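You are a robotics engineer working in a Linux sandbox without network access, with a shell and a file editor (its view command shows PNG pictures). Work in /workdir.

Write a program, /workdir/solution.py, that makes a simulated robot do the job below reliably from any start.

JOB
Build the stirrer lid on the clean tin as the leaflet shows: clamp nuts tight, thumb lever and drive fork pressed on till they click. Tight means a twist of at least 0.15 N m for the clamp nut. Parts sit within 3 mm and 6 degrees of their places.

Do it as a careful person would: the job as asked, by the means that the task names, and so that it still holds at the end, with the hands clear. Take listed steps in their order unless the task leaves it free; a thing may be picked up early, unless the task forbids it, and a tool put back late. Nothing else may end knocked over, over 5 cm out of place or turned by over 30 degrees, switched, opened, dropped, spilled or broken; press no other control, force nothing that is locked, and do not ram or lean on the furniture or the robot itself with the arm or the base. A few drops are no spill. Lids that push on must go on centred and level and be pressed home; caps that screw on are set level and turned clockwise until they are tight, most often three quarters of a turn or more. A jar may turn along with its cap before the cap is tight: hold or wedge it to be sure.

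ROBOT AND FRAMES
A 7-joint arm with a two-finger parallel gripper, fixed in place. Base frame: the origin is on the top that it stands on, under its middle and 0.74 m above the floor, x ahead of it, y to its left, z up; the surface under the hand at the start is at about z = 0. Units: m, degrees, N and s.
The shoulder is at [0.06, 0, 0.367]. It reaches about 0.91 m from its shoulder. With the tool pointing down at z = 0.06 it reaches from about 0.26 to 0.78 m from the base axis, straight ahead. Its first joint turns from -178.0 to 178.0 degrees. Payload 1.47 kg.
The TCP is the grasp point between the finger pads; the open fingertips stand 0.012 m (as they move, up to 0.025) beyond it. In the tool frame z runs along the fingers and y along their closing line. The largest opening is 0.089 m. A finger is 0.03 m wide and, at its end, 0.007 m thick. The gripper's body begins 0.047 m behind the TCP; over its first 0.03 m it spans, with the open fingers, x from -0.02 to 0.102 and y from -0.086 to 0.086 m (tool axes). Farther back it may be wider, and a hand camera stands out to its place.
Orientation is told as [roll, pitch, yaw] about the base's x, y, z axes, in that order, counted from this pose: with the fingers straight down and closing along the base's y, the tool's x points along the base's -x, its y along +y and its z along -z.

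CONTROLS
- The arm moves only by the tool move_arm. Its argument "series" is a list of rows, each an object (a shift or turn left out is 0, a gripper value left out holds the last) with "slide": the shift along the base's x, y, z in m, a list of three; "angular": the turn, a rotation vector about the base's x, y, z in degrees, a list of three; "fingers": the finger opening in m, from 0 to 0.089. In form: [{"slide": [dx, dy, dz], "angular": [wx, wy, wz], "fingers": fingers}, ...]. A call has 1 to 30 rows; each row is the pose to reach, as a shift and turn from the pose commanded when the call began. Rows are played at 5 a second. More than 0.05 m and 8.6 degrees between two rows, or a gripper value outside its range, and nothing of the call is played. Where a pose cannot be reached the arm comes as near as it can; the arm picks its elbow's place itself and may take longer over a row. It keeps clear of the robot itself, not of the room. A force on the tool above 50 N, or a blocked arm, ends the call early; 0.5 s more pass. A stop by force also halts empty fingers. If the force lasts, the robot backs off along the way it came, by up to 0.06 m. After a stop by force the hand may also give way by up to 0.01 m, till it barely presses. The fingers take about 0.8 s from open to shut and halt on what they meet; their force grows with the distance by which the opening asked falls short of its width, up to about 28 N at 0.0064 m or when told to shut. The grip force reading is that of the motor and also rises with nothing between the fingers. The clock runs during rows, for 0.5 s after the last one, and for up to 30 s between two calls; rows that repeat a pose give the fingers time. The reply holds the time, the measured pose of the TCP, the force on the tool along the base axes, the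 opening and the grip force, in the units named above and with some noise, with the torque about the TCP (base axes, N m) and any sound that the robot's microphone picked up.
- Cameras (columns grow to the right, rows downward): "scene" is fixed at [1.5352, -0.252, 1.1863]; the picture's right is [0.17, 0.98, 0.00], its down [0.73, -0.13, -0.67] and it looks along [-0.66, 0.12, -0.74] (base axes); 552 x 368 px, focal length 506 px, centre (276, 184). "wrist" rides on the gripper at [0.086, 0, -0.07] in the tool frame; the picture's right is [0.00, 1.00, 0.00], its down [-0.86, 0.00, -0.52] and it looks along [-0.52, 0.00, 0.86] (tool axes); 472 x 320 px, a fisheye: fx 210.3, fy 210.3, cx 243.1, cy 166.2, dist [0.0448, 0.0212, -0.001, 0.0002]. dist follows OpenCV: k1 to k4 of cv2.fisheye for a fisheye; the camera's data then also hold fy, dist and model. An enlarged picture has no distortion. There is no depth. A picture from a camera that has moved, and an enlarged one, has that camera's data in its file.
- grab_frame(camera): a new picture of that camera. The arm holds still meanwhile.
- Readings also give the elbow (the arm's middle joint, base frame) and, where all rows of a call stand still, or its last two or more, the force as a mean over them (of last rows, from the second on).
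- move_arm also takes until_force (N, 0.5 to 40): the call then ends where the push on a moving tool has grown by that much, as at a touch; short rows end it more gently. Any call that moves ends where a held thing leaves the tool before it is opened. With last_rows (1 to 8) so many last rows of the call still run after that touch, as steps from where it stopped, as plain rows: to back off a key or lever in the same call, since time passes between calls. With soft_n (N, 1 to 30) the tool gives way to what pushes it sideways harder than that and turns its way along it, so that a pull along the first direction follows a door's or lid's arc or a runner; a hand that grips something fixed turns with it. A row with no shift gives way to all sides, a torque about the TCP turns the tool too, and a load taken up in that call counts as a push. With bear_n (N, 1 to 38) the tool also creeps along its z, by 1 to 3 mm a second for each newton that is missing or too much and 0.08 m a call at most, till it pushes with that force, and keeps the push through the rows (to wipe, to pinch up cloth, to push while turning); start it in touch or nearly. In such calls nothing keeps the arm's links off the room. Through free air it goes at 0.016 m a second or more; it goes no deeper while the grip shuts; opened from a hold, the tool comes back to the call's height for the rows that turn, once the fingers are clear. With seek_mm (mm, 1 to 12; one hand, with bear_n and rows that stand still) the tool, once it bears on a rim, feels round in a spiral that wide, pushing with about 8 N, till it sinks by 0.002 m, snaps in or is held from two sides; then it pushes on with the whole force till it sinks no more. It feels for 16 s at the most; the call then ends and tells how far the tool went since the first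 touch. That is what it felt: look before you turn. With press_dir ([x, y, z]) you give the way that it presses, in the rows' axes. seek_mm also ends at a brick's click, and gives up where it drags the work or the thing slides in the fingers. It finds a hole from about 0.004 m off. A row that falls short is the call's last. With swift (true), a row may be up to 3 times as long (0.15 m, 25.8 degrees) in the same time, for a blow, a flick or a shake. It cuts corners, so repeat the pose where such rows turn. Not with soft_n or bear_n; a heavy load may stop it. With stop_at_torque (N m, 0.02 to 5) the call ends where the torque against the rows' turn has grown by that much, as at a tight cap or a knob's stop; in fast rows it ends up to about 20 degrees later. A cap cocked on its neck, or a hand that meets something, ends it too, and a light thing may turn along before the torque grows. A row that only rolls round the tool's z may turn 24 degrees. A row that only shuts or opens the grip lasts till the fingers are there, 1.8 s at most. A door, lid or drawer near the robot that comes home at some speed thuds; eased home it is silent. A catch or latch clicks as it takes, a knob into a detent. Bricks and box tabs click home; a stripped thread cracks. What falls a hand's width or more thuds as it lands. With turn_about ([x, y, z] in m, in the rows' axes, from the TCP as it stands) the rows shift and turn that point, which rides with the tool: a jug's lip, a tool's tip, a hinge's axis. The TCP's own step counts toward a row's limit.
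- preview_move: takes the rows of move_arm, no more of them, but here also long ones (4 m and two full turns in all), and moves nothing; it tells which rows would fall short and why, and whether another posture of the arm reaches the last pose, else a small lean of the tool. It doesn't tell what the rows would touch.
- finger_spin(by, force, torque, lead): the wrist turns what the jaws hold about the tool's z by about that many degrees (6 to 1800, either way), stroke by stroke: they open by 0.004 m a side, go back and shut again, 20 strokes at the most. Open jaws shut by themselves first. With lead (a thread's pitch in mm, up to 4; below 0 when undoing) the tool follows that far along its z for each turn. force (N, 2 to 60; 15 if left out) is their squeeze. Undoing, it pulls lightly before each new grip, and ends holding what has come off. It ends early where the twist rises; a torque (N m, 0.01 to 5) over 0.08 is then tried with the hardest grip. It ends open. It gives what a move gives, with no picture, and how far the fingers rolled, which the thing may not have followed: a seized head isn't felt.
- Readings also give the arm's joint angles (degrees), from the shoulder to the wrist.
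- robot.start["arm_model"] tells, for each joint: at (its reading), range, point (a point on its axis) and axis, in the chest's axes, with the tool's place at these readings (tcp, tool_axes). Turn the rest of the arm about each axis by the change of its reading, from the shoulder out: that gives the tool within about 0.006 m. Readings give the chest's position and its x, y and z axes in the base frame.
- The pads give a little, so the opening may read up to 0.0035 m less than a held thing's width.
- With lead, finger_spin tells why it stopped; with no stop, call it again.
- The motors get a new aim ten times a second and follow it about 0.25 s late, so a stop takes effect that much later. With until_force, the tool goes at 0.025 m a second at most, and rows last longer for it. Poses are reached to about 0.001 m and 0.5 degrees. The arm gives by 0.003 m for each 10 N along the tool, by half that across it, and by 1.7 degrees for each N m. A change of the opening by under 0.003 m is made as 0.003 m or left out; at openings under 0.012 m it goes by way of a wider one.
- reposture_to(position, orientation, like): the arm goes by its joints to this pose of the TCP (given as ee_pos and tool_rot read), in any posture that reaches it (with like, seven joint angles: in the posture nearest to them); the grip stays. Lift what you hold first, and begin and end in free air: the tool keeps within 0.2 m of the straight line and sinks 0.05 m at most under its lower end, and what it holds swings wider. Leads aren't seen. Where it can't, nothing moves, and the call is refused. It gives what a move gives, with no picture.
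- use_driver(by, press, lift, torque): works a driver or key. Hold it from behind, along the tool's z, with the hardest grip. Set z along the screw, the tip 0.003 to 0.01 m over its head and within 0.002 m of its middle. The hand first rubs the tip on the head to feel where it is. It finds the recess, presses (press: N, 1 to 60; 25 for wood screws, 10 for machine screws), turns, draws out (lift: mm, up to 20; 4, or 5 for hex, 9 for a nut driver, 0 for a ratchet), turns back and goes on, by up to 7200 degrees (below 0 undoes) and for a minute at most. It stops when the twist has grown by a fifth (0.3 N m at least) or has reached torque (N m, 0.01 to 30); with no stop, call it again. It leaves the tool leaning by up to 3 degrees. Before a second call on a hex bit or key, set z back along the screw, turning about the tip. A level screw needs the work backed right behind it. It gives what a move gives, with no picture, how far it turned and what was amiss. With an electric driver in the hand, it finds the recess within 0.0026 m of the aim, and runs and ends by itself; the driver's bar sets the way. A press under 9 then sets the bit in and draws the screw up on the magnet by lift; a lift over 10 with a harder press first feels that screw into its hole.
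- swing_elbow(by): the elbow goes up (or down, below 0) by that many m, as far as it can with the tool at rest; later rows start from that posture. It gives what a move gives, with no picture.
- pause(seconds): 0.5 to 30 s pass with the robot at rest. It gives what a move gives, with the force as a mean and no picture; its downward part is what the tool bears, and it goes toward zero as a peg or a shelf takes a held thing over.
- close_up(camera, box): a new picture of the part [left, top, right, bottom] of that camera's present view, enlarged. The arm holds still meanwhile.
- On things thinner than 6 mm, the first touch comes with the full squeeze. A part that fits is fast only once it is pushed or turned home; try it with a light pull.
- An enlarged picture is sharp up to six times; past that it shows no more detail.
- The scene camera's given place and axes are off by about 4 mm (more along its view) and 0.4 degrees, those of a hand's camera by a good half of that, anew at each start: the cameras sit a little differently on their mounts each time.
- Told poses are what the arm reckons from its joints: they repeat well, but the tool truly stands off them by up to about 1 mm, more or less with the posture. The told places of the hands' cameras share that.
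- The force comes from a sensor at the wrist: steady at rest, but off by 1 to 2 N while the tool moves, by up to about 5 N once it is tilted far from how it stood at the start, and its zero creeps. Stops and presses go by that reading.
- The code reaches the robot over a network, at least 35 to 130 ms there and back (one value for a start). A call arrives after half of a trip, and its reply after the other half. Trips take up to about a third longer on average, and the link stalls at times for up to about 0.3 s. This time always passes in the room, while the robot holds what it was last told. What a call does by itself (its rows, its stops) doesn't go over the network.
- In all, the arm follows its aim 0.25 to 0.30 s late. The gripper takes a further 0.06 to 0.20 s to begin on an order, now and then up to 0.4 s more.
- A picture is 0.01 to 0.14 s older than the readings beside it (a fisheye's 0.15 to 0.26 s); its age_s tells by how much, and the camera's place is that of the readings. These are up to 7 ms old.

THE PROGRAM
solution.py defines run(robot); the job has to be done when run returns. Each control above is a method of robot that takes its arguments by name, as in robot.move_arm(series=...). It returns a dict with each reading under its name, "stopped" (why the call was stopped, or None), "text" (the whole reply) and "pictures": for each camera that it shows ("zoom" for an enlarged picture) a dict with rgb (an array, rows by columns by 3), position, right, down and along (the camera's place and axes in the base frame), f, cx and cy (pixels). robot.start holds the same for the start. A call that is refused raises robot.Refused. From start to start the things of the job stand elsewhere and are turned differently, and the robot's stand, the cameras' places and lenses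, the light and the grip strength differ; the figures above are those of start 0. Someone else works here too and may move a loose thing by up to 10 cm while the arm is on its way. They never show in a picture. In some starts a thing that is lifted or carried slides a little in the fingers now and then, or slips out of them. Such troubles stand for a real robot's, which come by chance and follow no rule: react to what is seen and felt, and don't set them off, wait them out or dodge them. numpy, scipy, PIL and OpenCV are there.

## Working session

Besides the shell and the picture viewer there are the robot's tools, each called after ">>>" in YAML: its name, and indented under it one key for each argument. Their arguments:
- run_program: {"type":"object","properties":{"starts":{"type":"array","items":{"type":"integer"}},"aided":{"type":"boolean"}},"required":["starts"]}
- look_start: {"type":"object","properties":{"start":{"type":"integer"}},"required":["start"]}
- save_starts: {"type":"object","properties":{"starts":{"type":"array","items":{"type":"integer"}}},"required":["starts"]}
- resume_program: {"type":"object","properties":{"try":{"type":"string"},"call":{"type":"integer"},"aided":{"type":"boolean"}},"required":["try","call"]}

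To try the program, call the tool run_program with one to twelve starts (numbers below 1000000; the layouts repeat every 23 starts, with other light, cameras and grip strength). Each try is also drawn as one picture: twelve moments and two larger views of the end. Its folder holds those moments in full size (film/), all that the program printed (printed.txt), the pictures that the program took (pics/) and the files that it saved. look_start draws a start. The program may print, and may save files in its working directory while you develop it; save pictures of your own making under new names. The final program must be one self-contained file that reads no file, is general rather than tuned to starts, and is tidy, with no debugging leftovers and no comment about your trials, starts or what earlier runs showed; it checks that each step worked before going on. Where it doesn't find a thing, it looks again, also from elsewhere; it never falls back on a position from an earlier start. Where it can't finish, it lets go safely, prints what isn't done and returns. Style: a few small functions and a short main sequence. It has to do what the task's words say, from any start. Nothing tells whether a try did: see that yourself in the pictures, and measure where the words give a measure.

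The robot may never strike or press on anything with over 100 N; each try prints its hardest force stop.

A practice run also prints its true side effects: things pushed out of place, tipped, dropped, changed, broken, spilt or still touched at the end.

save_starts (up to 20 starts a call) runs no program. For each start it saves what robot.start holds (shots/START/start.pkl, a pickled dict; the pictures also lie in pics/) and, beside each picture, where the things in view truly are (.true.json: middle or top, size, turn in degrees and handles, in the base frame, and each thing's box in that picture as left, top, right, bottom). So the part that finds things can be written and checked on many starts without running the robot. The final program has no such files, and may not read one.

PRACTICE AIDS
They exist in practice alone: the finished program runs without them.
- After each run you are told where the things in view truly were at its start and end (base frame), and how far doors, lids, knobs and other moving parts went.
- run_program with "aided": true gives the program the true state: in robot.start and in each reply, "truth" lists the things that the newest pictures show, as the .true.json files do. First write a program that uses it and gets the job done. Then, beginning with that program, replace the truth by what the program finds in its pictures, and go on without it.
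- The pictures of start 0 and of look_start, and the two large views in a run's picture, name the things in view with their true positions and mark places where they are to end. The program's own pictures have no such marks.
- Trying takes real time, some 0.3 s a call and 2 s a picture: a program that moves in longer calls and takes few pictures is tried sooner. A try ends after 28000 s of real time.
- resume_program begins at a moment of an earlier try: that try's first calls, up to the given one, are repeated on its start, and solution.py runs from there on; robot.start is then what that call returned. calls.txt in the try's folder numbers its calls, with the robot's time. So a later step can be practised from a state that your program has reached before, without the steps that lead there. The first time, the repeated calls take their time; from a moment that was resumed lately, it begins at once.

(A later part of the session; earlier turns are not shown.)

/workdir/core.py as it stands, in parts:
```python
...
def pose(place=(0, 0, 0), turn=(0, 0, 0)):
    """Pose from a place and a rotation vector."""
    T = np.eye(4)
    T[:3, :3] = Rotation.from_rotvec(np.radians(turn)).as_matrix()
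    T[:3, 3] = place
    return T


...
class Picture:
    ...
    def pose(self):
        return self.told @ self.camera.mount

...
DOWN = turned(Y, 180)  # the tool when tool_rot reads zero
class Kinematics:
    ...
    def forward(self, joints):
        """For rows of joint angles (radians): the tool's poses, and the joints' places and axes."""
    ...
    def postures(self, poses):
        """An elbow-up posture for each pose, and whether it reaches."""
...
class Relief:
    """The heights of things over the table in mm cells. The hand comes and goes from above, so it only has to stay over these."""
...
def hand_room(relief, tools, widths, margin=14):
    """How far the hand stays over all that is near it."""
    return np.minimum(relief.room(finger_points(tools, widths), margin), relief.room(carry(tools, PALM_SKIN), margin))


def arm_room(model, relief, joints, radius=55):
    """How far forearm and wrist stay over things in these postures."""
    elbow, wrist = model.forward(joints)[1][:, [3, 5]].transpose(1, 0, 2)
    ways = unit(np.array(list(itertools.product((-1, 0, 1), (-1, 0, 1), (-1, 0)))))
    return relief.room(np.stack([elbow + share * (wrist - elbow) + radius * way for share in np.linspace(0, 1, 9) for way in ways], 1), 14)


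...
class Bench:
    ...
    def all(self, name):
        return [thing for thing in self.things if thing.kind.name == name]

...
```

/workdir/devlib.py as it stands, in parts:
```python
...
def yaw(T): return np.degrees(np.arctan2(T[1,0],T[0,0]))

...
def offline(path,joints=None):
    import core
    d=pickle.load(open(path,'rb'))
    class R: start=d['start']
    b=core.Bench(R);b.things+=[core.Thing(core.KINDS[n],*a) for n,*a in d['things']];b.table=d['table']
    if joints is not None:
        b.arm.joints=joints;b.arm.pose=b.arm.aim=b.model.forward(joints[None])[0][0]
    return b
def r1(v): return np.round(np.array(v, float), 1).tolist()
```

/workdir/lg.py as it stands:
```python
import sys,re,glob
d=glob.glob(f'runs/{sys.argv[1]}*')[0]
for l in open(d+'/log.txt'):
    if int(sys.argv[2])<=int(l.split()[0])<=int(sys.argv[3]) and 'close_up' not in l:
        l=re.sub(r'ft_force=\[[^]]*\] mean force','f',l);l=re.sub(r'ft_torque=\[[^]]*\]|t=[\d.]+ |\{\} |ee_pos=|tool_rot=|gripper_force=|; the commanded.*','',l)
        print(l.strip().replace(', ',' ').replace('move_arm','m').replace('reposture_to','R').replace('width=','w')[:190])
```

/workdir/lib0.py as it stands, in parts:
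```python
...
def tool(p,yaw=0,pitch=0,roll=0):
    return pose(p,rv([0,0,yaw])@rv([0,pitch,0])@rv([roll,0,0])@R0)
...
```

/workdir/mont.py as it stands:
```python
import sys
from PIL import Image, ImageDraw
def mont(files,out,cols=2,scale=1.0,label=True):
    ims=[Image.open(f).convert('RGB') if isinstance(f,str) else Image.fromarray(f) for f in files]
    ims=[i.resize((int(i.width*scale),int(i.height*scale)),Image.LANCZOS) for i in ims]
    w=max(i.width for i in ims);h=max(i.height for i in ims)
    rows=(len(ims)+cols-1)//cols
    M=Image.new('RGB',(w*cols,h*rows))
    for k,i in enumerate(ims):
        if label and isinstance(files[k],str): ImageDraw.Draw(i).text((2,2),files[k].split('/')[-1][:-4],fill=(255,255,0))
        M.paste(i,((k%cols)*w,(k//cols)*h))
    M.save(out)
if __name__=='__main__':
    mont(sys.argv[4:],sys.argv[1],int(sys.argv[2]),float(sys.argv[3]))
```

```bash
cd /workdir; sed -n 576,690p runs/025_start29/detail.txt | cut -c1-220; python3 lg.py 025_start29 930 960
```

```text
[855] STEP 8 nut
[855]   plan nut [569.4, 176.8, 10.0] c9.3 w22 t-1/-1 to[652.7, 95.4, 10.9] at[8.5, -0.0, 22.8]
[855]   plan nut [541.2, 223.0, 10.1] c11.1 w22 t-1/-1 to[617.7, 113.3, 10.9] at[8.5, -0.0, 22.8]
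[855]   plan nut [331.2, 448.6, 11.0] c5.2 w22 t45/-46 to[400.0, 380.0, 0.0] at[0.1, -0.0, 28.9]
[860]   fit nut n1 s0.65 d[-0.2, -0.1, 0.0] r[-0.0, 0.0, 4.2] at[331.1, 448.5, 11.0]
[862]   fit nut n2 s0.76 d[-0.2, -0.0, 0.0] r[-0.0, 0.0, -0.9] at[330.9, 448.4, 11.0]
[864]   line 5 left[-0.0, -0.0, 0.3] f[-0.2, -1.1, -1.1] w29.7  
[865]   grip 0.0 -> 21.5 28.0N f[-0.3, -1.1, -1.1]
[866]   fit nut n1 s0.66 d[0.1, -0.0, -0.0] r[-0.0, -0.0, -0.0] at[330.7, 448.5, 11.4] hand
[867]   line  left[-0.4, -0.3, -0.5] f[-0.2, -1.1, -1.6] w21.5  
[869]   line  left[0.3, -0.3, 0.4] f[-0.1, -1.5, -1.7] w21.5  
[869] DROP nut [325.6, 453.2, 111.0]
[870] SOUND {'heard': 'thud'}
[870]   grip 32.0 -> 31.7 0.0N f[0.1, -1.5, -1.8]
[871]   grip 0.0 -> 0.0 23.0N f[0.1, -1.5, -1.7]
[872] SETBACK the nut slipped out of the hand
[885]   search nut [(0.09, [332.1, 358.2, 21.9], [1.0, -0.0, 0.0])]
[905]   line  left[-0.4, -0.2, -0.5] f[0.1, 0.1, -0.4] w0.0  
[911]   line  left[0.5, -0.0, -0.5] f[0.3, 0.2, -0.4] w0.0  
[915]   search nut [(0.42, [214.5, 325.0, 10.2], [1.0, -0.0, -0.0]), (0.19, [539.0, 217.7, 34.5], [0.0, 0.0, -1.0]), (0.19, [570.2, 173.4, 34.4], [-0.0, 0.0, -1.0])]
[925]   line  left[-0.4, -0.4, 0.5] f[0.4, 0.1, -0.3] w0.0  
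[929]   search nut [(0.62, [212.3, 325.4, 10.0], [1.0, 0.0, 0.0])]
[929]   plan nut [569.4, 176.8, 10.0] c9.3 w22 t-1/-1 to[652.7, 95.4, 10.9] at[8.5, -0.0, 22.8]
[929]   plan nut [541.2, 223.0, 10.1] c11.0 w22 t-1/-1 to[450.3, 331.3, 10.9] at[8.5, -0.0, 22.8]
[929]   plan nut [212.3, 325.4, 10.0] c5.2 w22 t-44/46 to[400.0, 380.0, 0.0] at[2.9, 0.0, 28.9]
[930]   grip 30.0 -> 30.0 0.0N f[0.4, 0.1, -0.3]
[933]   fit nut n1 s0.69 d[0.4, -0.3, 0.3] r[0.0, -0.0, -0.3] at[212.8, 325.1, 10.3]
[935]   fit nut n2 s0.73 d[0.1, 0.4, 0.1] r[0.0, -0.0, 0.2] at[212.9, 325.5, 10.3]
[937]   line 5 left[-0.3, -0.1, 0.5] f[1.5, 0.4, -0.3] w30.0  
[938]   grip 0.0 -> 21.5 27.4N f[1.5, 0.4, -0.2]
[939]   fit nut n1 s0.63 d[-2.2, 0.2, -0.1] r[0.0, -0.1, -0.1] at[213.6, 327.4, 10.6] hand
[945]   line  left[0.7, 0.5, 0.9] f[-0.2, -1.4, -1.4] w21.5  
[946]    slid [-0.5, -0.1, -2.6, -0.0, 0.4, 0.0] 0.71
[946] SLID [-0.5, -0.1, -2.6, -0.0, 0.4, 0.0] 0.71
[946]   fit nut n1 s0.71 d[0.0, 0.0, 0.0] r[-0.0, 0.2, -0.0] at[400.6, 381.2, 37.1] hand
[947]   line  left[0.5, 5.2, 4.9] f[-0.0, -1.3, -1.4] w21.5  
[948]   line 3 left[-1.4, 8.3, 10.3] f[-0.3, -1.3, -1.4] w21.5 stopped in row 13: the arm was 
[949] SETBACK the arm stopped: stopped in row 13: the arm was blocked (forearm on something outside); the commanded pose is now the measured one
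[953]    slid [0.0, 0.2, 0.1, 0.0, 0.3, -0.0] 0.71
[953]   fit nut n1 s0.71 d[0.0, 0.2, 0.0] r[-0.0, 0.2, -0.0] at[400.1, 379.9, 38.5] hand
[954]   line  left[0.9, 5.1, 5.8] f[0.0, -1.3, -1.4] w21.5  
[955]   line 3 left[0.4, 9.1, 10.7] f[-0.1, -1.3, -1.4] w21.5 stopped in row 19: the arm was 
[956] SETBACK the arm stopped: stopped in row 19: the arm was blocked (forearm on something outside); the commanded pose is now the measured one
[957]   line  left[0.3, -2.1, -2.2] f[-0.4, -1.5, -1.2] w21.5  
[960]    slid [-0.1, 0.1, -0.2, -0.0, 0.6, -0.0] 0.71
[960]   fit nut n1 s0.70 d[-0.1, 0.1, 0.0] r[-0.0, 0.2, -0.0] at[400.0, 380.1, 39.0] hand
[961]   line  left[0.7, 5.8, 4.9] f[-0.1, -1.2, -1.3] w21.5  
[962]   line 3 left[2.0, 9.0, 11.4] f[-0.2, -1.3, -1.2] w21.5 stopped in row 19: the arm was 
[963] SETBACK the arm stopped: stopped in row 19: the arm was blocked (forearm on something outside); the commanded pose is now the measured one
[964]   line  left[0.0, -1.7, -1.4] f[-0.3, -1.6, -1.2] w21.5  
[967]    slid [0.1, -0.3, -0.2, -0.0, -0.4, 0.0] 0.71
[967]   fit nut n1 s0.70 d[0.1, -0.3, 0.0] r[0.0, 0.1, 0.0] at[399.9, 380.1, 38.8] hand
[968]   line  left[1.5, 4.5, 4.6] f[-0.1, -1.2, -1.2] w21.5  
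[969]   line 3 left[0.2, 9.8, 9.9] f[-0.3, -1.5, -1.3] w21.5 stopped in row 21: the arm was 
[970] SETBACK the arm stopped: stopped in row 21: the arm was blocked (forearm on something outside); the commanded pose is now the measured one
[971]   line  left[-0.1, -1.2, -1.5] f[-0.3, -1.4, -1.1] w21.5  
[974]    slid [-0.0, -0.1, 0.3, -0.0, 0.2, 0.0] 0.71
[974]   fit nut n1 s0.70 d[-0.1, -0.1, 0.0] r[-0.0, 0.0, 0.0] at[400.1, 380.2, 38.1] hand
[975]   line  left[1.2, 5.4, 5.8] f[-0.1, -1.3, -1.2] w21.5  
[976]   line 3 left[0.1, 9.1, 10.8] f[0.0, -1.4, -1.4] w21.5 stopped in row 18: the arm was 
[977] SETBACK the arm stopped: stopped in row 18: the arm was blocked (forearm on something outside); the commanded pose is now the measured one
[978]   line  left[-0.7, -1.5, -1.0] f[-0.3, -1.6, -1.4] w21.5  
[981]    slid [-0.1, 0.2, 0.5, -0.0, 0.4, -0.0] 0.71
[981]   fit nut n1 s0.71 d[-0.1, 0.2, 0.0] r[-0.0, 0.0, -0.0] at[400.1, 379.9, 38.3] hand
[982]   line  left[1.5, 6.2, 5.6] f[-0.3, -1.5, -1.3] w21.5  
[983]   line 3 left[2.1, 9.1, 9.4] f[-0.3, -1.3, -1.4] w21.5 stopped in row 22: the arm was 
[984] SETBACK the arm stopped: stopped in row 22: the arm was blocked (forearm on something outside); the commanded pose is now the measured one
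[985]   line  left[-0.2, -1.8, -1.6] f[-0.2, -1.4, -1.2] w21.5  
[987]   line  left[0.5, 0.3, 0.4] f[-0.1, -1.3, -1.2] w21.5  
[988]    slid [0.1, -0.4, 0.0, 0.0, -0.1, 0.0] 0.71
[988]   fit nut n1 s0.70 d[0.1, -0.4, 0.0] r[0.0, 0.1, 0.0] at[400.0, 380.2, 38.9] hand
[989]   line  left[1.0, 5.0, 5.1] f[-0.1, -1.4, -1.3] w21.5  
[990]   line 3 left[2.0, 9.5, 9.7] f[-0.2, -1.4, -1.3] w21.5 stopped in row 23: the arm was 
[991] SETBACK the arm stopped: stopped in row 23: the arm was blocked (forearm on something outside); the commanded pose is now the measured one
[991] Traceback (most recent call last):
  File "solution.py", line 1613, in steps
    try: persist(b, STEPS[k])
         ~~~~~~~^^^^^^^^^^^^^
  File "solution.py", line 1634, in persist
    _persist(bench, step)
    ~~~~~~~~^^^^^^^^^^^^^
  File "solution.py", line 1508, in persist
    raise Setback(f"the {step.part} does not come to its place")
<run_path>.Setback: the nut does not come to its place

[991] STEP 9 nut
[992]   line  left[-0.2, -1.5, -2.2] f[-0.5, -1.4, -1.4] w21.5  
[995]    slid [-0.0, 0.3, 0.4, -0.0, -0.5, -0.0] 0.71
[995]   fit nut n1 s0.71 d[-0.1, 0.3, -0.0] r[-0.0, -0.0, -0.0] at[399.8, 380.1, 38.4] hand
[996]   line  left[0.9, 4.7, 5.3] f[-0.2, -1.3, -1.2] w21.5  
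[997]   line 3 left[2.5, 10.2, 10.8] f[-0.3, -1.4, -1.4] w21.5 stopped in row 22: the arm was 
[998] SETBACK the arm stopped: stopped in row 22: the arm was blocked (forearm on something outside); the commanded pose is now the measured one
[999]   line  left[-0.6, -2.0, -2.3] f[-0.4, -1.3, -1.1] w21.5  
[1002]    slid [0.2, 0.1, -0.4, 0.0, -0.7, -0.0] 0.71
[1002]   fit nut n1 s0.71 d[0.3, 0.1, 0.0] r[-0.0, -0.0, -0.0] at[400.0, 379.6, 38.4] hand
[1003]   line  left[1.3, 5.0, 5.4] f[-0.2, -1.3, -1.3] w21.5  
[1004]   line 3 left[2.1, 10.0, 9.9] f[-0.1, -1.3, -1.1] w21.5 stopped in row 22: the arm was 
[1005] SETBACK the arm stopped: stopped in row 22: the arm was blocked (forearm on something outside); the commanded pose is now the measured one
[1006]   line  left[-0.2, -2.3, -1.8] f[-0.3, -1.5, -1.3] w21.5  
[1008]   line  left[-0.0, 0.6, -0.6] f[-0.2, -1.3, -1.2] w21.5  
[1009]    slid [0.2, 0.1, -0.0, -0.0, -0.7, -0.0] 0.7
[1009]   fit nut n1 s0.69 d[0.2, 0.2, 0.0] r[-0.0, 0.0, -0.0] at[400.1, 380.4, 38.0] hand
[1010]   line  left[1.7, 2.9, 4.3] f[-0.2, -1.3, -1.3] w21.5  
[1011]   line 3 left[-1.1, 7.6, 6.9] f[-0.2, -1.4, -1.2] w21.5  
[1012]   grip 29.0 -> 28.4 0.0N f[-0.3, -1.4, -0.9]
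[1013]   line  left[-0.9, -11.2, -10.4] f[-0.2, -1.2, -0.8] w28.4  
[1013]   plan nut [569.4, 176.8, 10.0] c9.3 w22 t-1/-1 to[652.7, 95.4, 10.9] at[8.5, -0.0, 22.8]
[1013]   plan nut [541.2, 223.0, 10.1] c11.1 w22 t-1/-1 to[617.7, 113.3, 10.9] at[8.5, -0.0, 22.8]
[1013]   plan nut [400.0, 380.0, 13.5] c0.1 w22 t0/0 to[539.9, 8.0, 152.2] at[0.0, 0.0, 26.9]
[1014]   line  left[0.2, -0.4, -1.0] f[-0.2, -1.4, -0.8] w28.4  
[1015]   grip 30.0 -> 28.4 0.0N f[-0.2, -1.2, -1.0]
[1020]   fit nut n1 s0.16 d[-0.2, 0.9, -0.0] r[-0.0, 0.0, -2.6] at[399.8, 380.9, 13.5]
[1020] SETBACK the nut is not where it was
[1028]   line  left[-0.2, 0.5, 0.3] f[0.4, -0.1, -0.0] w28.4  
[1032]   search nut [(0.56, [400.5, 387.1, 13.1], [0.0, -0.0, 1.0])]
930 m rows=1 [200.6 348.0 104.8] [0.0 -14.9 -60.0] f=[0.37 0.07 -0.3]  w30.0 0.0
931 R rows=0 [219.1 342.5 79.9] [0.1 -44.4 -111.5] ft_force=[1.4 0.4 -0.6]  w30.0 0.0
932 m rows=3 [219.2 342.2 78.0] [0.1 -44.3 -111.4] f=[1.34 0.54 -0.37]  w30.0 0.0
934 m rows=4 [219.3 341.8 59.0] [0.1 -44.2 -111.9] f=[1.35 0.54 -0.62]  w30.0 0.0
936 m rows=4 [219.2 342.0 41.1] [0.1 -44.2 -111.9] f=[1.59 0.38 -0.45]  w30.0 0.0
937 m {'until_force': 5} rows=6 [219.3 342.2 33.5] [0.1 -44.2 -111.9] f=[1.53 0.36 -0.29]  w30.0 0.0
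938 m rows=1 [219.3 342.2 33.5] [0.1 -44.2 -111.9] f=[1.5 0.36 -0.21]  w21.5 27.4
940 m rows=7 [219.8 342.2 58.2] [0.1 -44.2 -111.9] f=[1.6 0.33 -0.84]  w21.5 27.5
941 m rows=3 [219.8 341.8 63.6] [0.1 -44.2 -111.9] f=[1.46 0.31 -0.64]  w21.5 27.9
942 R rows=0 [457.2 422.8 270.3] [0.1 22.8 -100.0] ft_force=[-0.2 -1.0 -0.9]  w21.5 27.8
943 R rows=0 [538.6 355.7 136.1] [20.8 22.9 -98.2] ft_force=[-0.5 -0.7 -0.9]  w21.5 27.4
944 R rows=0 [395.9 358.3 60.0] [0.2 45.3 -99.6] ft_force=[-0.1 -1.2 -1.4]  w21.5 27.4
945 m rows=3 [396.5 358.1 55.4] [0.2 45.9 -99.6] f=[-0.21 -1.4 -1.42]  w21.5 27.3
947 m rows=4 [396.3 362.5 42.1] [0.8 45.2 -99.1] f=[-0.02 -1.3 -1.41]  w21.5 27.8
948 m {'until_force': 3} rows=22 [394.4 365.6 39.5] [0.9 45.6 -98.6] ft_force=[-0.3 -1.3 -1.4]  w21.5 27.9 STOP stopped in row 13: the arm was blocked (forearm on something outside)
949 pause {'seconds': 1} rows=0 [394.4 365.7 39.4] [1.0 45.7 -98.5] f=[-0.17 -1.38 -1.32]  w21.5 27.7
950 m rows=3 [394.8 365.3 62.0] [1.0 45.7 -98.5] f=[-0.14 -1.4 -1.34]  w21.5 27.9
951 R rows=0 [395.5 356.7 62.4] [0.2 44.8 -99.7] ft_force=[0.0 -1.2 -1.4]  w21.5 28.0
952 m rows=3 [395.8 357.2 57.2] [0.2 44.8 -99.7] f=[0.02 -1.15 -1.26]  w21.5 27.7
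954 m rows=4 [396.6 362.5 43.0] [0.9 45.4 -98.7] f=[0.0 -1.27 -1.38]  w21.5 27.8
955 m {'until_force': 3} rows=24 [396.1 366.5 39.9] [1.0 45.6 -98.6] ft_force=[-0.1 -1.3 -1.4]  w21.5 28.3 STOP stopped in row 19: the arm was blocked (forearm on something outside)
956 pause {'seconds': 1} rows=0 [396.1 366.7 40.0] [1.0 45.6 -98.5] f=[-0.08 -1.38 -1.37]  w21.5 27.5
957 m rows=3 [396.4 364.4 59.7] [0.8 45.5 -98.8] f=[-0.42 -1.51 -1.25]  w21.5 28.4
958 R rows=0 [395.6 357.0 62.3] [0.3 44.9 -99.7] ft_force=[-0.2 -1.3 -1.3]  w21.5 28.1
959 m rows=3 [395.6 357.3 57.6] [0.3 44.9 -99.7] f=[-0.22 -1.35 -1.35]  w21.5 28.1
```

```bash
cd /workdir; cat > tmp/t29.py <<'E'
from devlib import *
import core as C
from core import *
b=offline('runs/025_start29/st8.pkl')
for t in b.things: print(t.kind.name,r1(t.middle),round(yaw(t.pose)))
def P(p,r):
    T=pose(p);T[:3,:3]=Rotation.from_euler('xyz',r,degrees=True).as_matrix()@DOWN[:3,:3];return T
rel=Relief(b.things)
for p,r in [((395.9,358.3,60),(0.2,45.3,-99.6)),((396.5,358.1,55.4),(0.2,45.9,-99.6)),((396.3,362.5,42.1),(0.8,45.2,-99.1)),((396.5,357.3,32),(0,45.9,-99.6))]:
    q,ok=b.model.postures(P(p,r));T,pts,ax=b.model.forward(q)
    print(np.degrees(q[0]).round(),ok,r1(pts[0][3]),r1(pts[0][4]),r1(pts[0][5]),r1(pts[0][6]),arm_room(b.model,rel,q), hand_room(rel,T,np.array([22.])))
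print(r1(b.model.points),r1(b.model.axes),r1(b.model.tool[:3,3]))
E
./py tmp/t29.py; grep -n "^94[2-8]" runs/025_start29/calls.txt | cut -c1-400
```

```text
stand [0.0, 38.0, 450.0] 0
jig [489.0, 7.2, 74.1] 135
leaflet [473.7, -360.8, 132.4] 132
lid [478.1, 17.7, 151.6] 136
clamp rest [391.5, 290.3, 5.3] 135
paddle [496.4, -0.9, 103.0] -46
lever [710.5, -323.5, 4.9] -88
clamp [448.1, -10.0, 139.7] -169
clamp [489.0, -51.6, 139.6] -97
nut [569.4, 176.8, 10.0] 85
nut [541.2, 223.0, 10.1] -98
nut [452.9, -7.0, 165.6] 176
slide [499.6, 279.3, 11.4] 86
fork [555.8, -185.0, 7.1] -91
spring [248.8, 208.7, 8.0] -3
seal [496.9, 0.0, 165.2] 46
clamp [546.9, 8.5, 139.6] 11
clamp [504.8, 50.1, 140.1] 80
nut [331.2, 448.6, 11.0] -108
[ 25.  48.  -0. 133. -55. -46.  -1.] [ True] [290.0, 105.5, 523.5] [355.4, 133.0, 179.6] [355.4, 133.0, 179.6] [377.6, 253.4, 165.3] [30.42688017] [31.0303452]
[ 25.  49.  -0. 132. -55. -47.  -2.] [ True] [293.6, 106.6, 517.5] [354.6, 131.8, 172.6] [354.6, 131.8, 172.6] [378.1, 252.1, 159.6] [23.43850144] [26.50029216]
[ 26.  52.  -0. 131. -52. -47.  -4.] [ True] [296.1, 113.7, 507.9] [352.2, 138.1, 162.1] [352.2, 138.1, 162.1] [377.4, 257.9, 147.6] [107.12002925] [12.96687903]
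[ 25.  54.  -1. 130. -53. -49.  -4.] [ True] [303.6, 111.7, 496.5] [352.7, 131.4, 149.3] [352.7, 131.4, 149.3] [378.6, 251.2, 136.2] [0.15842502] [3.15079531]
[[60.1, -0.1, 366.7], [60.1, -0.1, 366.7], [111.2, 231.1, 539.3], [155.9, 209.1, 555.6], [407.9, -34.7, 575.2], [407.9, -34.7, 575.2], [453.1, -96.2, 478.4]] [[0.0, 0.0, 1.0], [1.0, -0.2, 0.0], [0.2, 0.8, 0.6], [0.5, 0.4, -0.7], [0.6, -0.8, -0.1], [0.8, 0.6, -0.0], [0.0, -0.0, -1.0]] [453.1, -96.8, 328.6]
942:942 1656.6 s reposture_to
943:943 1658.7 s reposture_to
944:944 1660.9 s reposture_to
945:945 1662.4 s move_arm
946:946 1662.8 s close_up
947:947 1665.2 s move_arm
948:948 1668.6 s move_arm
```

```bash
cd /workdir; grep -n -A8 "def arm_room" tmp/src_023/e_plan.py; cat >> tmp/t29.py <<'E'
lid=b.all('lid')[0]
for p,r in [((396.5,358.1,55.4),(0.2,45.9,-99.6)),((396.3,362.5,42.1),(0.8,45.2,-99.1)),((394.4,365.7,39.4),(1.0,45.7,-98.5))]:
    q,ok=b.model.postures(P(p,r));T,pts,ax=b.model.forward(q)
    w=pts[0][5];a5,a6,a7=ax[0][4:7]
    allp=np.vstack([t.points for t in b.things[1:]]);d=norm(allp-w,axis=1);i=d.argmin()
    v=allp[i]-w;print(r1(allp[i]),d[i].round(),'a5',r1(a5*10),'a6',r1(a6*10),'in link5',r1([v@a5,v@a6,v@np.cross(a5,a6)]),'in link6',r1([v@a7,v@a6,v@np.cross(a7,a6)]),'j7 at',r1([(pts[0][6]-w)@u for u in (a7,a6,np.cross(a7,a6))]))
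    e=pts[0][3]-w;print('elbow in link5',r1([e@a5,e@a6,e@np.cross(a5,a6)]))
E
./py tmp/t29.py | tail -6; ls shots shots/0 shots/0/pics; python3 -c "
import cv2
im=cv2.imread('/workdir/shots/3/pics/000_scene.png');im2=cv2.imread('/workdir/shots/0/pics/000_scene.png')
import numpy as np
cv2.imwrite('/workdir/tmp/a.png',cv2.resize(np.hstack([im[:220,130:480],im2[:220,130:480]]),None,fx=2.2,fy=2.2,interpolation=cv2.INTER_CUBIC))"
```

```text
59:def arm_room(model, relief, joints, margin=68):
60-    """How far forearm and wrist stay over things in these postures."""
61-    elbow, wrist = model.forward(joints)[1][:, [3, 5]].transpose(1, 0, 2)
62-    return relief.room(np.stack([elbow + share * (wrist - elbow) for share in np.linspace(0, 1, 9)], 1), margin) - margin
63-
64-
65-def rough_cost(model, tools, widths):
66-    """What speaks against tool poses before any things are thought of: the table, the tilt, the reach and the wrist's twist."""
67-    x, z, out = tools[:, :3, 0], tools[:, :3, 2], tools[:, :3, 3] - model.shoulder
[404.1, 82.4, 149.2] 74.0 a5 [-0.3, -0.2, -10.0] a6 [-9.8, 1.9, 0.2] in link5 [23.0, -58.6, -38.3] in link6 [-12.5, -58.6, -42.9] j7 at [97.0, 0.1, 76.0]
elbow in link5 [-342.5, 63.1, -45.0]
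[407.5, 86.0, 149.1] 77.0 a5 [-0.4, -0.3, -10.0] a6 [-9.8, 2.1, 0.3] in link5 [12.1, -65.4, -38.9] in link6 [-20.3, -65.4, -35.3] j7 at [97.0, 0.1, 76.0]
elbow in link5 [-342.5, 61.4, -47.3]
[407.5, 86.0, 149.1] 79.0 a5 [-0.5, -0.3, -10.0] a6 [-9.8, 2.1, 0.4] in link5 [7.2, -67.0, -40.8] in link6 [-25.4, -67.0, -32.7] j7 at [97.0, 0.1, 76.0]
elbow in link5 [-342.5, 61.1, -47.7]
shots:
0
1
10
11
2
3
4
5
6
7
8
9

shots/0:
pics
start.pkl

shots/0/pics:
000_scene.json
000_scene.png
000_scene.true.json
000_wrist.json
000_wrist.png
000_wrist.true.json
```

View /workdir/tmp/a.png

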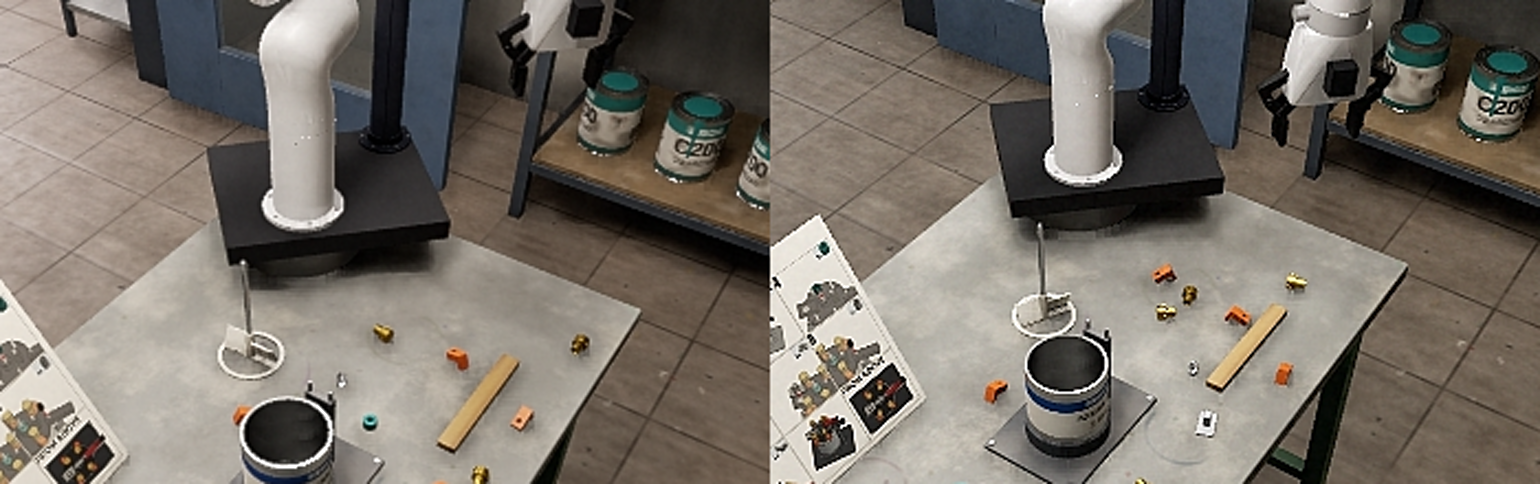

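```bash
cd /workdir; for s in 7 10 11 8 1; do echo == $s; grep "WATCH\|STEP" runs/025_start$s/detail.txt | python3 -c "
import sys,re
for l in sys.stdin:
    if 'STEP' in l: st=l.split()[2:];continue
    c=re.findall(r'cla\(([\d.]+) z(\S+) y(\S+) s(\d+)\)',l)
    if c: print(*st,' | '.join(f'{a} z{z} y{y} s{s}' for a,z,y,s in c))
"; done; cat runs/025_start7/printed.txt | tail -30
```

```text
== 7
3 clamp 0.8 z0.2 y1 s8
4 clamp 1.0 z-0.0 y-0 s8 | 0.2 z0.3 y1 s8
5 clamp 1.0 z-0.1 y1 s7 | 0.1 z-0.5 y0 s7 | 1.0 z0.3 y0 s8
6 clamp 0.7 z-0.2 y1 s8 | 0.2 z-0.1 y0 s8 | 1.0 z0.1 y0 s8 | 0.7 z0.1 y-0 s9
7 nut 0.6 z0.0 y-1 s8 | 0.4 z0.1 y0 s8 | 0.9 z0.1 y0 s9 | 0.7 z-0.0 y0 s8
7 nut 1.3 z1.0 y-4 s8 | 1.9 z-0.1 y-2 s8 | 1.8 z0.4 y-2 s7 | 0.8 z-0.4 y-1 s8
8 nut 0.2 z-0.1 y-2 s7 | 1.1 z1.6 y1 s8 | 1.0 z-0.2 y0 s7 | 0.9 z1.0 y6 s8
8 nut 0.5 z-0.0 y-1 s8 | 0.8 z-0.4 y4 s8 | 0.7 z-0.2 y-0 s8 | 0.6 z-0.4 y4 s8
9 nut 0.5 z0.2 y-1 s8 | 0.8 z0.1 y5 s7 | 0.7 z-0.3 y-0 s8 | 1.2 z0.2 y-6 s8
9 nut 0.4 z-0.4 y-2 s8 | 0.7 z0.2 y4 s8 | 0.5 z-0.0 y0 s8 | 0.3 z0.0 y5 s8
10 nut 0.8 z-0.2 y-0 s8 | 0.9 z0.1 y4 s7 | 0.5 z0.3 y-1 s6 | 0.1 z0.1 y6 s7
10 nut 0.5 z1.3 y-2 s8 | 1.0 z-1.5 y3 s6 | 1.5 z-0.2 y-1 s6 | 1.2 z-0.7 y4 s7
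11 slide 0.7 z0.4 y0 s7 | 1.6 z3.5 y3 s6 | 1.7 z-0.8 y0 s6 | 0.7 z0.3 y7 s8
12 spring 0.9 z-0.6 y-1 s8 | 1.3 z-0.4 y1 s5 | 1.0 z0.4 y2 s7 | 1.2 z0.1 y2 s5
13 lever 0.6 z0.3 y-1 s8 | 3.2 z4.4 y4 s5 | 0.5 z0.1 y0 s8 | 0.9 z-0.2 y7 s7
13 lever 1.1 z1.6 y0 s6 | 3.2 z0.7 y4 s4 | 0.5 z0.0 y-1 s7 | 0.8 z0.0 y7 s8
== 10
3 clamp 0.4 z-0.1 y-0 s8
4 clamp 0.7 z-0.5 y0 s8 | 0.2 z-0.5 y-1 s8
5 clamp 0.9 z-0.5 y0 s8 | 0.6 z-0.5 y-0 s8 | 0.5 z-0.5 y1 s8
6 clamp 0.8 z-0.5 y-0 s8 | 0.6 z-0.5 y-0 s8 | 0.6 z-0.5 y1 s8 | 0.7 z-0.6 y-1 s8
7 nut 0.2 z-0.5 y0 s8 | 0.6 z-0.3 y-0 s8 | 0.3 z-0.3 y1 s7 | 0.8 z-0.6 y-1 s8
7 nut 0.8 z0.0 y-1 s8 | 0.5 z-0.5 y-2 s8 | 3.0 z-0.5 y5 s8 | 2.6 z-0.4 y5 s8
8 nut 0.5 z-0.4 y1 s7 | 0.8 z-0.2 y-2 s7 | 0.9 z-0.5 y4 s8 | 0.5 z0.4 y5 s7
8 nut 0.5 z-0.7 y0 s7 | 0.4 z-0.2 y-1 s8 | 0.8 z-0.3 y-6 s7 | 0.5 z-0.3 y5 s8
9 nut 0.1 z-0.6 y0 s8 | 0.7 z-0.5 y-1 s8 | 1.1 z-0.8 y-5 s7 | 0.7 z-0.5 y5 s8
9 nut 0.6 z-0.8 y2 s7 | 0.6 z0.1 y-1 s7 | 1.1 z0.4 y-6 s7 | 0.4 z-0.6 y5 s8
10 nut 0.4 z-0.4 y0 s8 | 0.4 z-0.6 y-1 s7 | 0.6 z-0.5 y-6 s8 | 0.9 z-0.3 y5 s8
10 nut 0.6 z-0.8 y1 s7 | 0.1 z-1.0 y-2 s7 | 0.9 z-0.4 y-4 s7 | 0.5 z-0.8 y4 s8
11 slide 0.7 z-0.5 y1 s7 | 0.2 z-0.7 y-2 s7 | 1.6 z-0.0 y2 s4 | 0.4 z-0.2 y4 s7
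12 spring 1.6 z-0.4 y2 s7 | 1.8 z-0.9 y-0 s7 | 2.7 z0.3 y-2 s7 | 1.4 z-1.2 y5 s7
13 lever 1.3 z-0.3 y1 s7 | 1.4 z-0.7 y0 s6 | 1.1 z-0.3 y-5 s7 | 0.8 z0.0 y4 s7
13 lever 0.4 z-0.8 y0 s7 | 0.6 z-0.8 y-1 s8 | 1.3 z-1.3 y-4 s6 | 0.4 z-0.8 y3 s7
14 fork 0.8 z1.7 y0 s6 | 0.5 z-0.1 y-1 s7 | 1.2 z-2.2 y-3 s6 | 0.5 z-0.7 y4 s6
14 fork 0.5 z-0.4 y-0 s8 | 1.6 z0.2 y-3 s6 | 2.8 z-4.1 y-2 s5 | 0.8 z-0.0 y4 s7
== 11
3 clamp 0.2 z0.0 y1 s8
4 clamp 0.1 z-0.1 y1 s8 | 0.7 z-0.3 y-0 s7
5 clamp 0.4 z-0.1 y1 s7 | 0.1 z-0.0 y-0 s7 | 0.8 z0.2 y0 s8
6 clamp 0.3 z-0.5 y0 s8 | 1.1 z-0.4 y1 s7 | 1.0 z-0.5 y1 s8 | 0.6 z-0.6 y-0 s8
7 nut 0.8 z-0.1 y1 s8 | 0.9 z0.1 y0 s8 | 0.6 z-0.0 y0 s8 | 0.6 z-0.2 y1 s8
7 nut 0.6 z-0.5 y0 s8 | 0.0 z-0.0 y-2 s8 | 1.2 z-0.1 y2 s8 | 1.2 z-0.3 y4 s8
8 nut 0.8 z0.2 y1 s8 | 0.3 z0.0 y-2 s8 | 1.1 z0.1 y2 s7 | 1.0 z0.0 y5 s8
8 nut 0.7 z0.5 y0 s7 | 0.6 z-0.2 y-1 s7 | 0.1 z1.0 y-1 s6 | 0.9 z0.1 y4 s7
9 nut 0.7 z0.1 y1 s7 | 0.4 z-0.2 y-2 s8 | 0.4 z0.2 y-0 s7 | 0.8 z0.0 y5 s8
9 nut 0.4 z-0.5 y1 s8 | 0.3 z-0.3 y-1 s8 | 0.9 z-0.4 y1 s8 | 0.8 z-0.3 y4 s8
10 nut 0.8 z-0.2 y2 s7 | 0.4 z0.1 y-2 s7 | 0.6 z1.1 y0 s6 | 0.8 z0.7 y5 s7
10 nut 0.7 z0.2 y0 s8 | 0.6 z-2.3 y-2 s6 | 0.9 z-0.5 y1 s7 | 0.7 z-0.1 y4 s7
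11 slide 0.9 z-0.3 y1 s7 | 0.5 z0.0 y-1 s7 | 0.6 z0.0 y1 s7 | 0.6 z0.2 y5 s8
12 spring 0.4 z-0.7 y2 s7 | 0.3 z-0.1 y-1 s6 | 1.1 z0.3 y2 s7 | 0.5 z0.4 y5 s8
13 lever 1.0 z0.3 y1 s8 | 1.7 z-3.5 y0 s5 | 1.1 z0.1 y2 s7 | 0.7 z0.0 y5 s6
13 lever 1.0 z-0.5 y2 s8 | 0.8 z-0.8 y-0 s7 | 3.3 z1.3 y-2 s3 | 0.8 z0.2 y4 s6
14 fork 0.5 z0.1 y1 s7 | 0.7 z-0.9 y-1 s7 | 0.7 z-0.5 y0 s7 | 1.1 z-1.5 y4 s6
14 fork 0.8 z0.0 y1 s7 | 0.2 z-0.5 y-2 s6 | 0.9 z-0.3 y0 s7 | 0.6 z0.2 y4 s8
== 8
3 clamp 0.9 z-0.2 y-0 s8
4 clamp 0.8 z-0.3 y1 s8 | 0.7 z-0.1 y0 s8
5 clamp 1.0 z-0.5 y1 s8 | 1.0 z-0.8 y-0 s8 | 0.7 z-0.1 y0 s8
6 clamp 0.9 z0.1 y1 s8 | 0.3 z-0.1 y0 s7 | 0.8 z-0.2 y-1 s8 | 0.9 z0.1 y0 s8
7 nut 0.7 z-0.6 y1 s8 | 0.5 z-0.4 y-0 s8 | 1.1 z-0.3 y-0 s8 | 0.6 z-0.5 y-3 s8
7 nut 0.7 z-0.1 y-0 s8 | 0.2 z-0.2 y1 s8 | 0.6 z-0.5 y-0 s8 | 1.3 z-0.3 y6 s8
8 nut 1.0 z0.5 y1 s7 | 0.2 z0.1 y1 s8 | 0.8 z0.0 y-0 s8 | 1.0 z0.0 y6 s8
8 nut 0.6 z0.5 y1 s7 | 0.4 z-0.5 y1 s8 | 0.6 z0.1 y-1 s7 | 1.0 z-0.7 y5 s8
9 nut 0.9 z-0.1 y1 s7 | 0.7 z-0.4 y1 s7 | 1.2 z-0.8 y-1 s8 | 0.8 z-0.2 y4 s8
9 nut 0.4 z-0.6 y1 s8 | 0.4 z-0.5 y1 s8 | 0.9 z-0.3 y-1 s8 | 0.9 z-0.4 y-3 s8
10 nut 0.7 z-0.8 y2 s7 | 0.8 z-0.6 y1 s8 | 1.1 z-0.4 y-2 s6 | 0.5 z-0.5 y-2 s7
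10 nut 0.8 z0.2 y2 s5 | 0.2 z0.1 y0 s8 | 1.0 z-0.3 y-1 s7 | 0.5 z-0.2 y-3 s8
11 slide 2.8 z-1.7 y3 s4 | 0.4 z-0.3 y1 s7 | 1.7 z-0.1 y-1 s7 | 0.5 z0.4 y-1 s6
12 spring 2.6 z-2.4 y-1 s3 | 2.4 z0.2 y1 s4 | 1.1 z-0.1 y-1 s8 | 0.6 z-0.1 y-3 s7
13 lever 2.3 z-1.8 y1 s4 | 0.2 z-0.1 y1 s8 | 0.8 z0.0 y-1 s8 | 0.4 z0.1 y-3 s7
13 lever 1.0 z-0.8 y-0 s7 | 0.9 z-0.9 y0 s7 | 1.2 z-0.6 y-1 s7 | 0.4 z-0.4 y-3 s8
14 fork 3.1 z2.5 y1 s5 | 0.2 z-0.4 y0 s8 | 1.0 z-0.6 y-1 s7 | 0.9 z0.2 y4 s4
14 fork 1.6 z-2.8 y4 s6 | 0.6 z-0.9 y1 s8 | 0.6 z-0.1 y-2 s7 | 1.6 z1.2 y2 s5
== 1
3 clamp 0.3 z-0.5 y0 s7
4 clamp 0.5 z-0.9 y-0 s7 | 0.1 z-0.6 y-1 s8
5 clamp 0.3 z-0.8 y2 s6 | 0.6 z-0.5 y-0 s7 | 0.7 z-0.0 y-0 s8
6 clamp 0.3 z-0.5 y1 s7 | 0.3 z-0.1 y-0 s7 | 0.6 z-0.1 y-0 s8 | 1.1 z-0.5 y-0 s7
7 nut 0.4 z-0.7 y0 s7 | 0.7 z-0.2 y-1 s8 | 0.9 z-0.5 y-0 s8 | 0.9 z-1.0 y-0 s7
7 nut 0.9 z-0.1 y-1 s7 | 0.5 z0.0 y-1 s8 | 1.1 z-0.4 y0 s7 | 0.3 z-0.1 y-1 s6
8 nut 0.9 z0.6 y1 s7 | 0.4 z-0.0 y1 s8 | 0.6 z0.3 y1 s8 | 1.1 z-0.1 y0 s7
8 nut 0.7 z0.1 y0 s7 | 1.2 z-0.2 y-1 s7 | 0.4 z-0.0 y1 s8 | 0.5 z0.2 y-0 s7
9 nut 1.2 z0.7 y0 s7 | 1.6 z-0.2 y0 s8 | 0.9 z0.4 y0 s7 | 0.7 z-0.4 y-0 s7
9 nut 0.5 z0.3 y1 s7 | 0.7 z0.5 y1 s7 | 0.3 z0.4 y-0 s6 | 1.7 z0.4 y2 s5
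10 nut 0.5 z-0.7 y1 s7 | 2.0 z-0.9 y0 s7 | 0.4 z0.8 y-1 s6 | 3.0 z1.3 y-5 s4
10 nut 0.9 z2.0 y0 s5 | 0.7 z-0.4 y-1 s7 | 0.3 z-0.3 y-1 s6 | 1.2 z0.3 y-4 s6
11 slide 0.3 z-0.6 y1 s7 | 1.3 z-0.5 y0 s7 | 0.1 z-0.0 y-0 s7 | 2.0 z-3.2 y-0 s6
12 spring 0.3 z1.6 y1 s6 | 1.0 z-0.4 y-1 s7 | 0.8 z-0.9 y1 s6 | 1.2 z-0.5 y-4 s6
13 lever 0.6 z-0.5 y0 s7 | 1.1 z-0.1 y1 s7 | 0.3 z-0.4 y1 s6 | 3.0 z0.7 y0 s4
13 lever 0.9 z-0.7 y-0 s6 | 0.8 z0.2 y-1 s6 | 0.4 z-0.2 y-0 s7 | 1.1 z-0.7 y-1 s6
13 lever 0.5 z-0.4 y2 s7 | 1.0 z-0.5 y1 s6 | 0.5 z-0.3 y-1 s7 | 0.7 z-0.4 y-1 s7
14 fork 0.9 z-0.6 y3 s6 | 1.0 z-0.4 y-0 s6 | 0.2 z0.1 y0 s7 | 2.6 z-4.2 y-0 s6
14 fork 0.5 z-0.8 y2 s7 | 0.6 z0.2 y0 s7 | 0.6 z0.7 y-1 s7 | 3.5 z-0.1 y-1 s5
survey 69 494
drops from None
Trying again: no fork can be gripped.
Trying again: no fork can be gripped.
Trying again: no fork can be gripped.
Trying again: no fork can be gripped.
Trying again: no fork can be gripped.
Trying again: no fork can be gripped.
Trying again: no fork can be gripped.
Trying again: no fork can be gripped.
step 14 failed Setback('the fork does not come to its place') 1106
```

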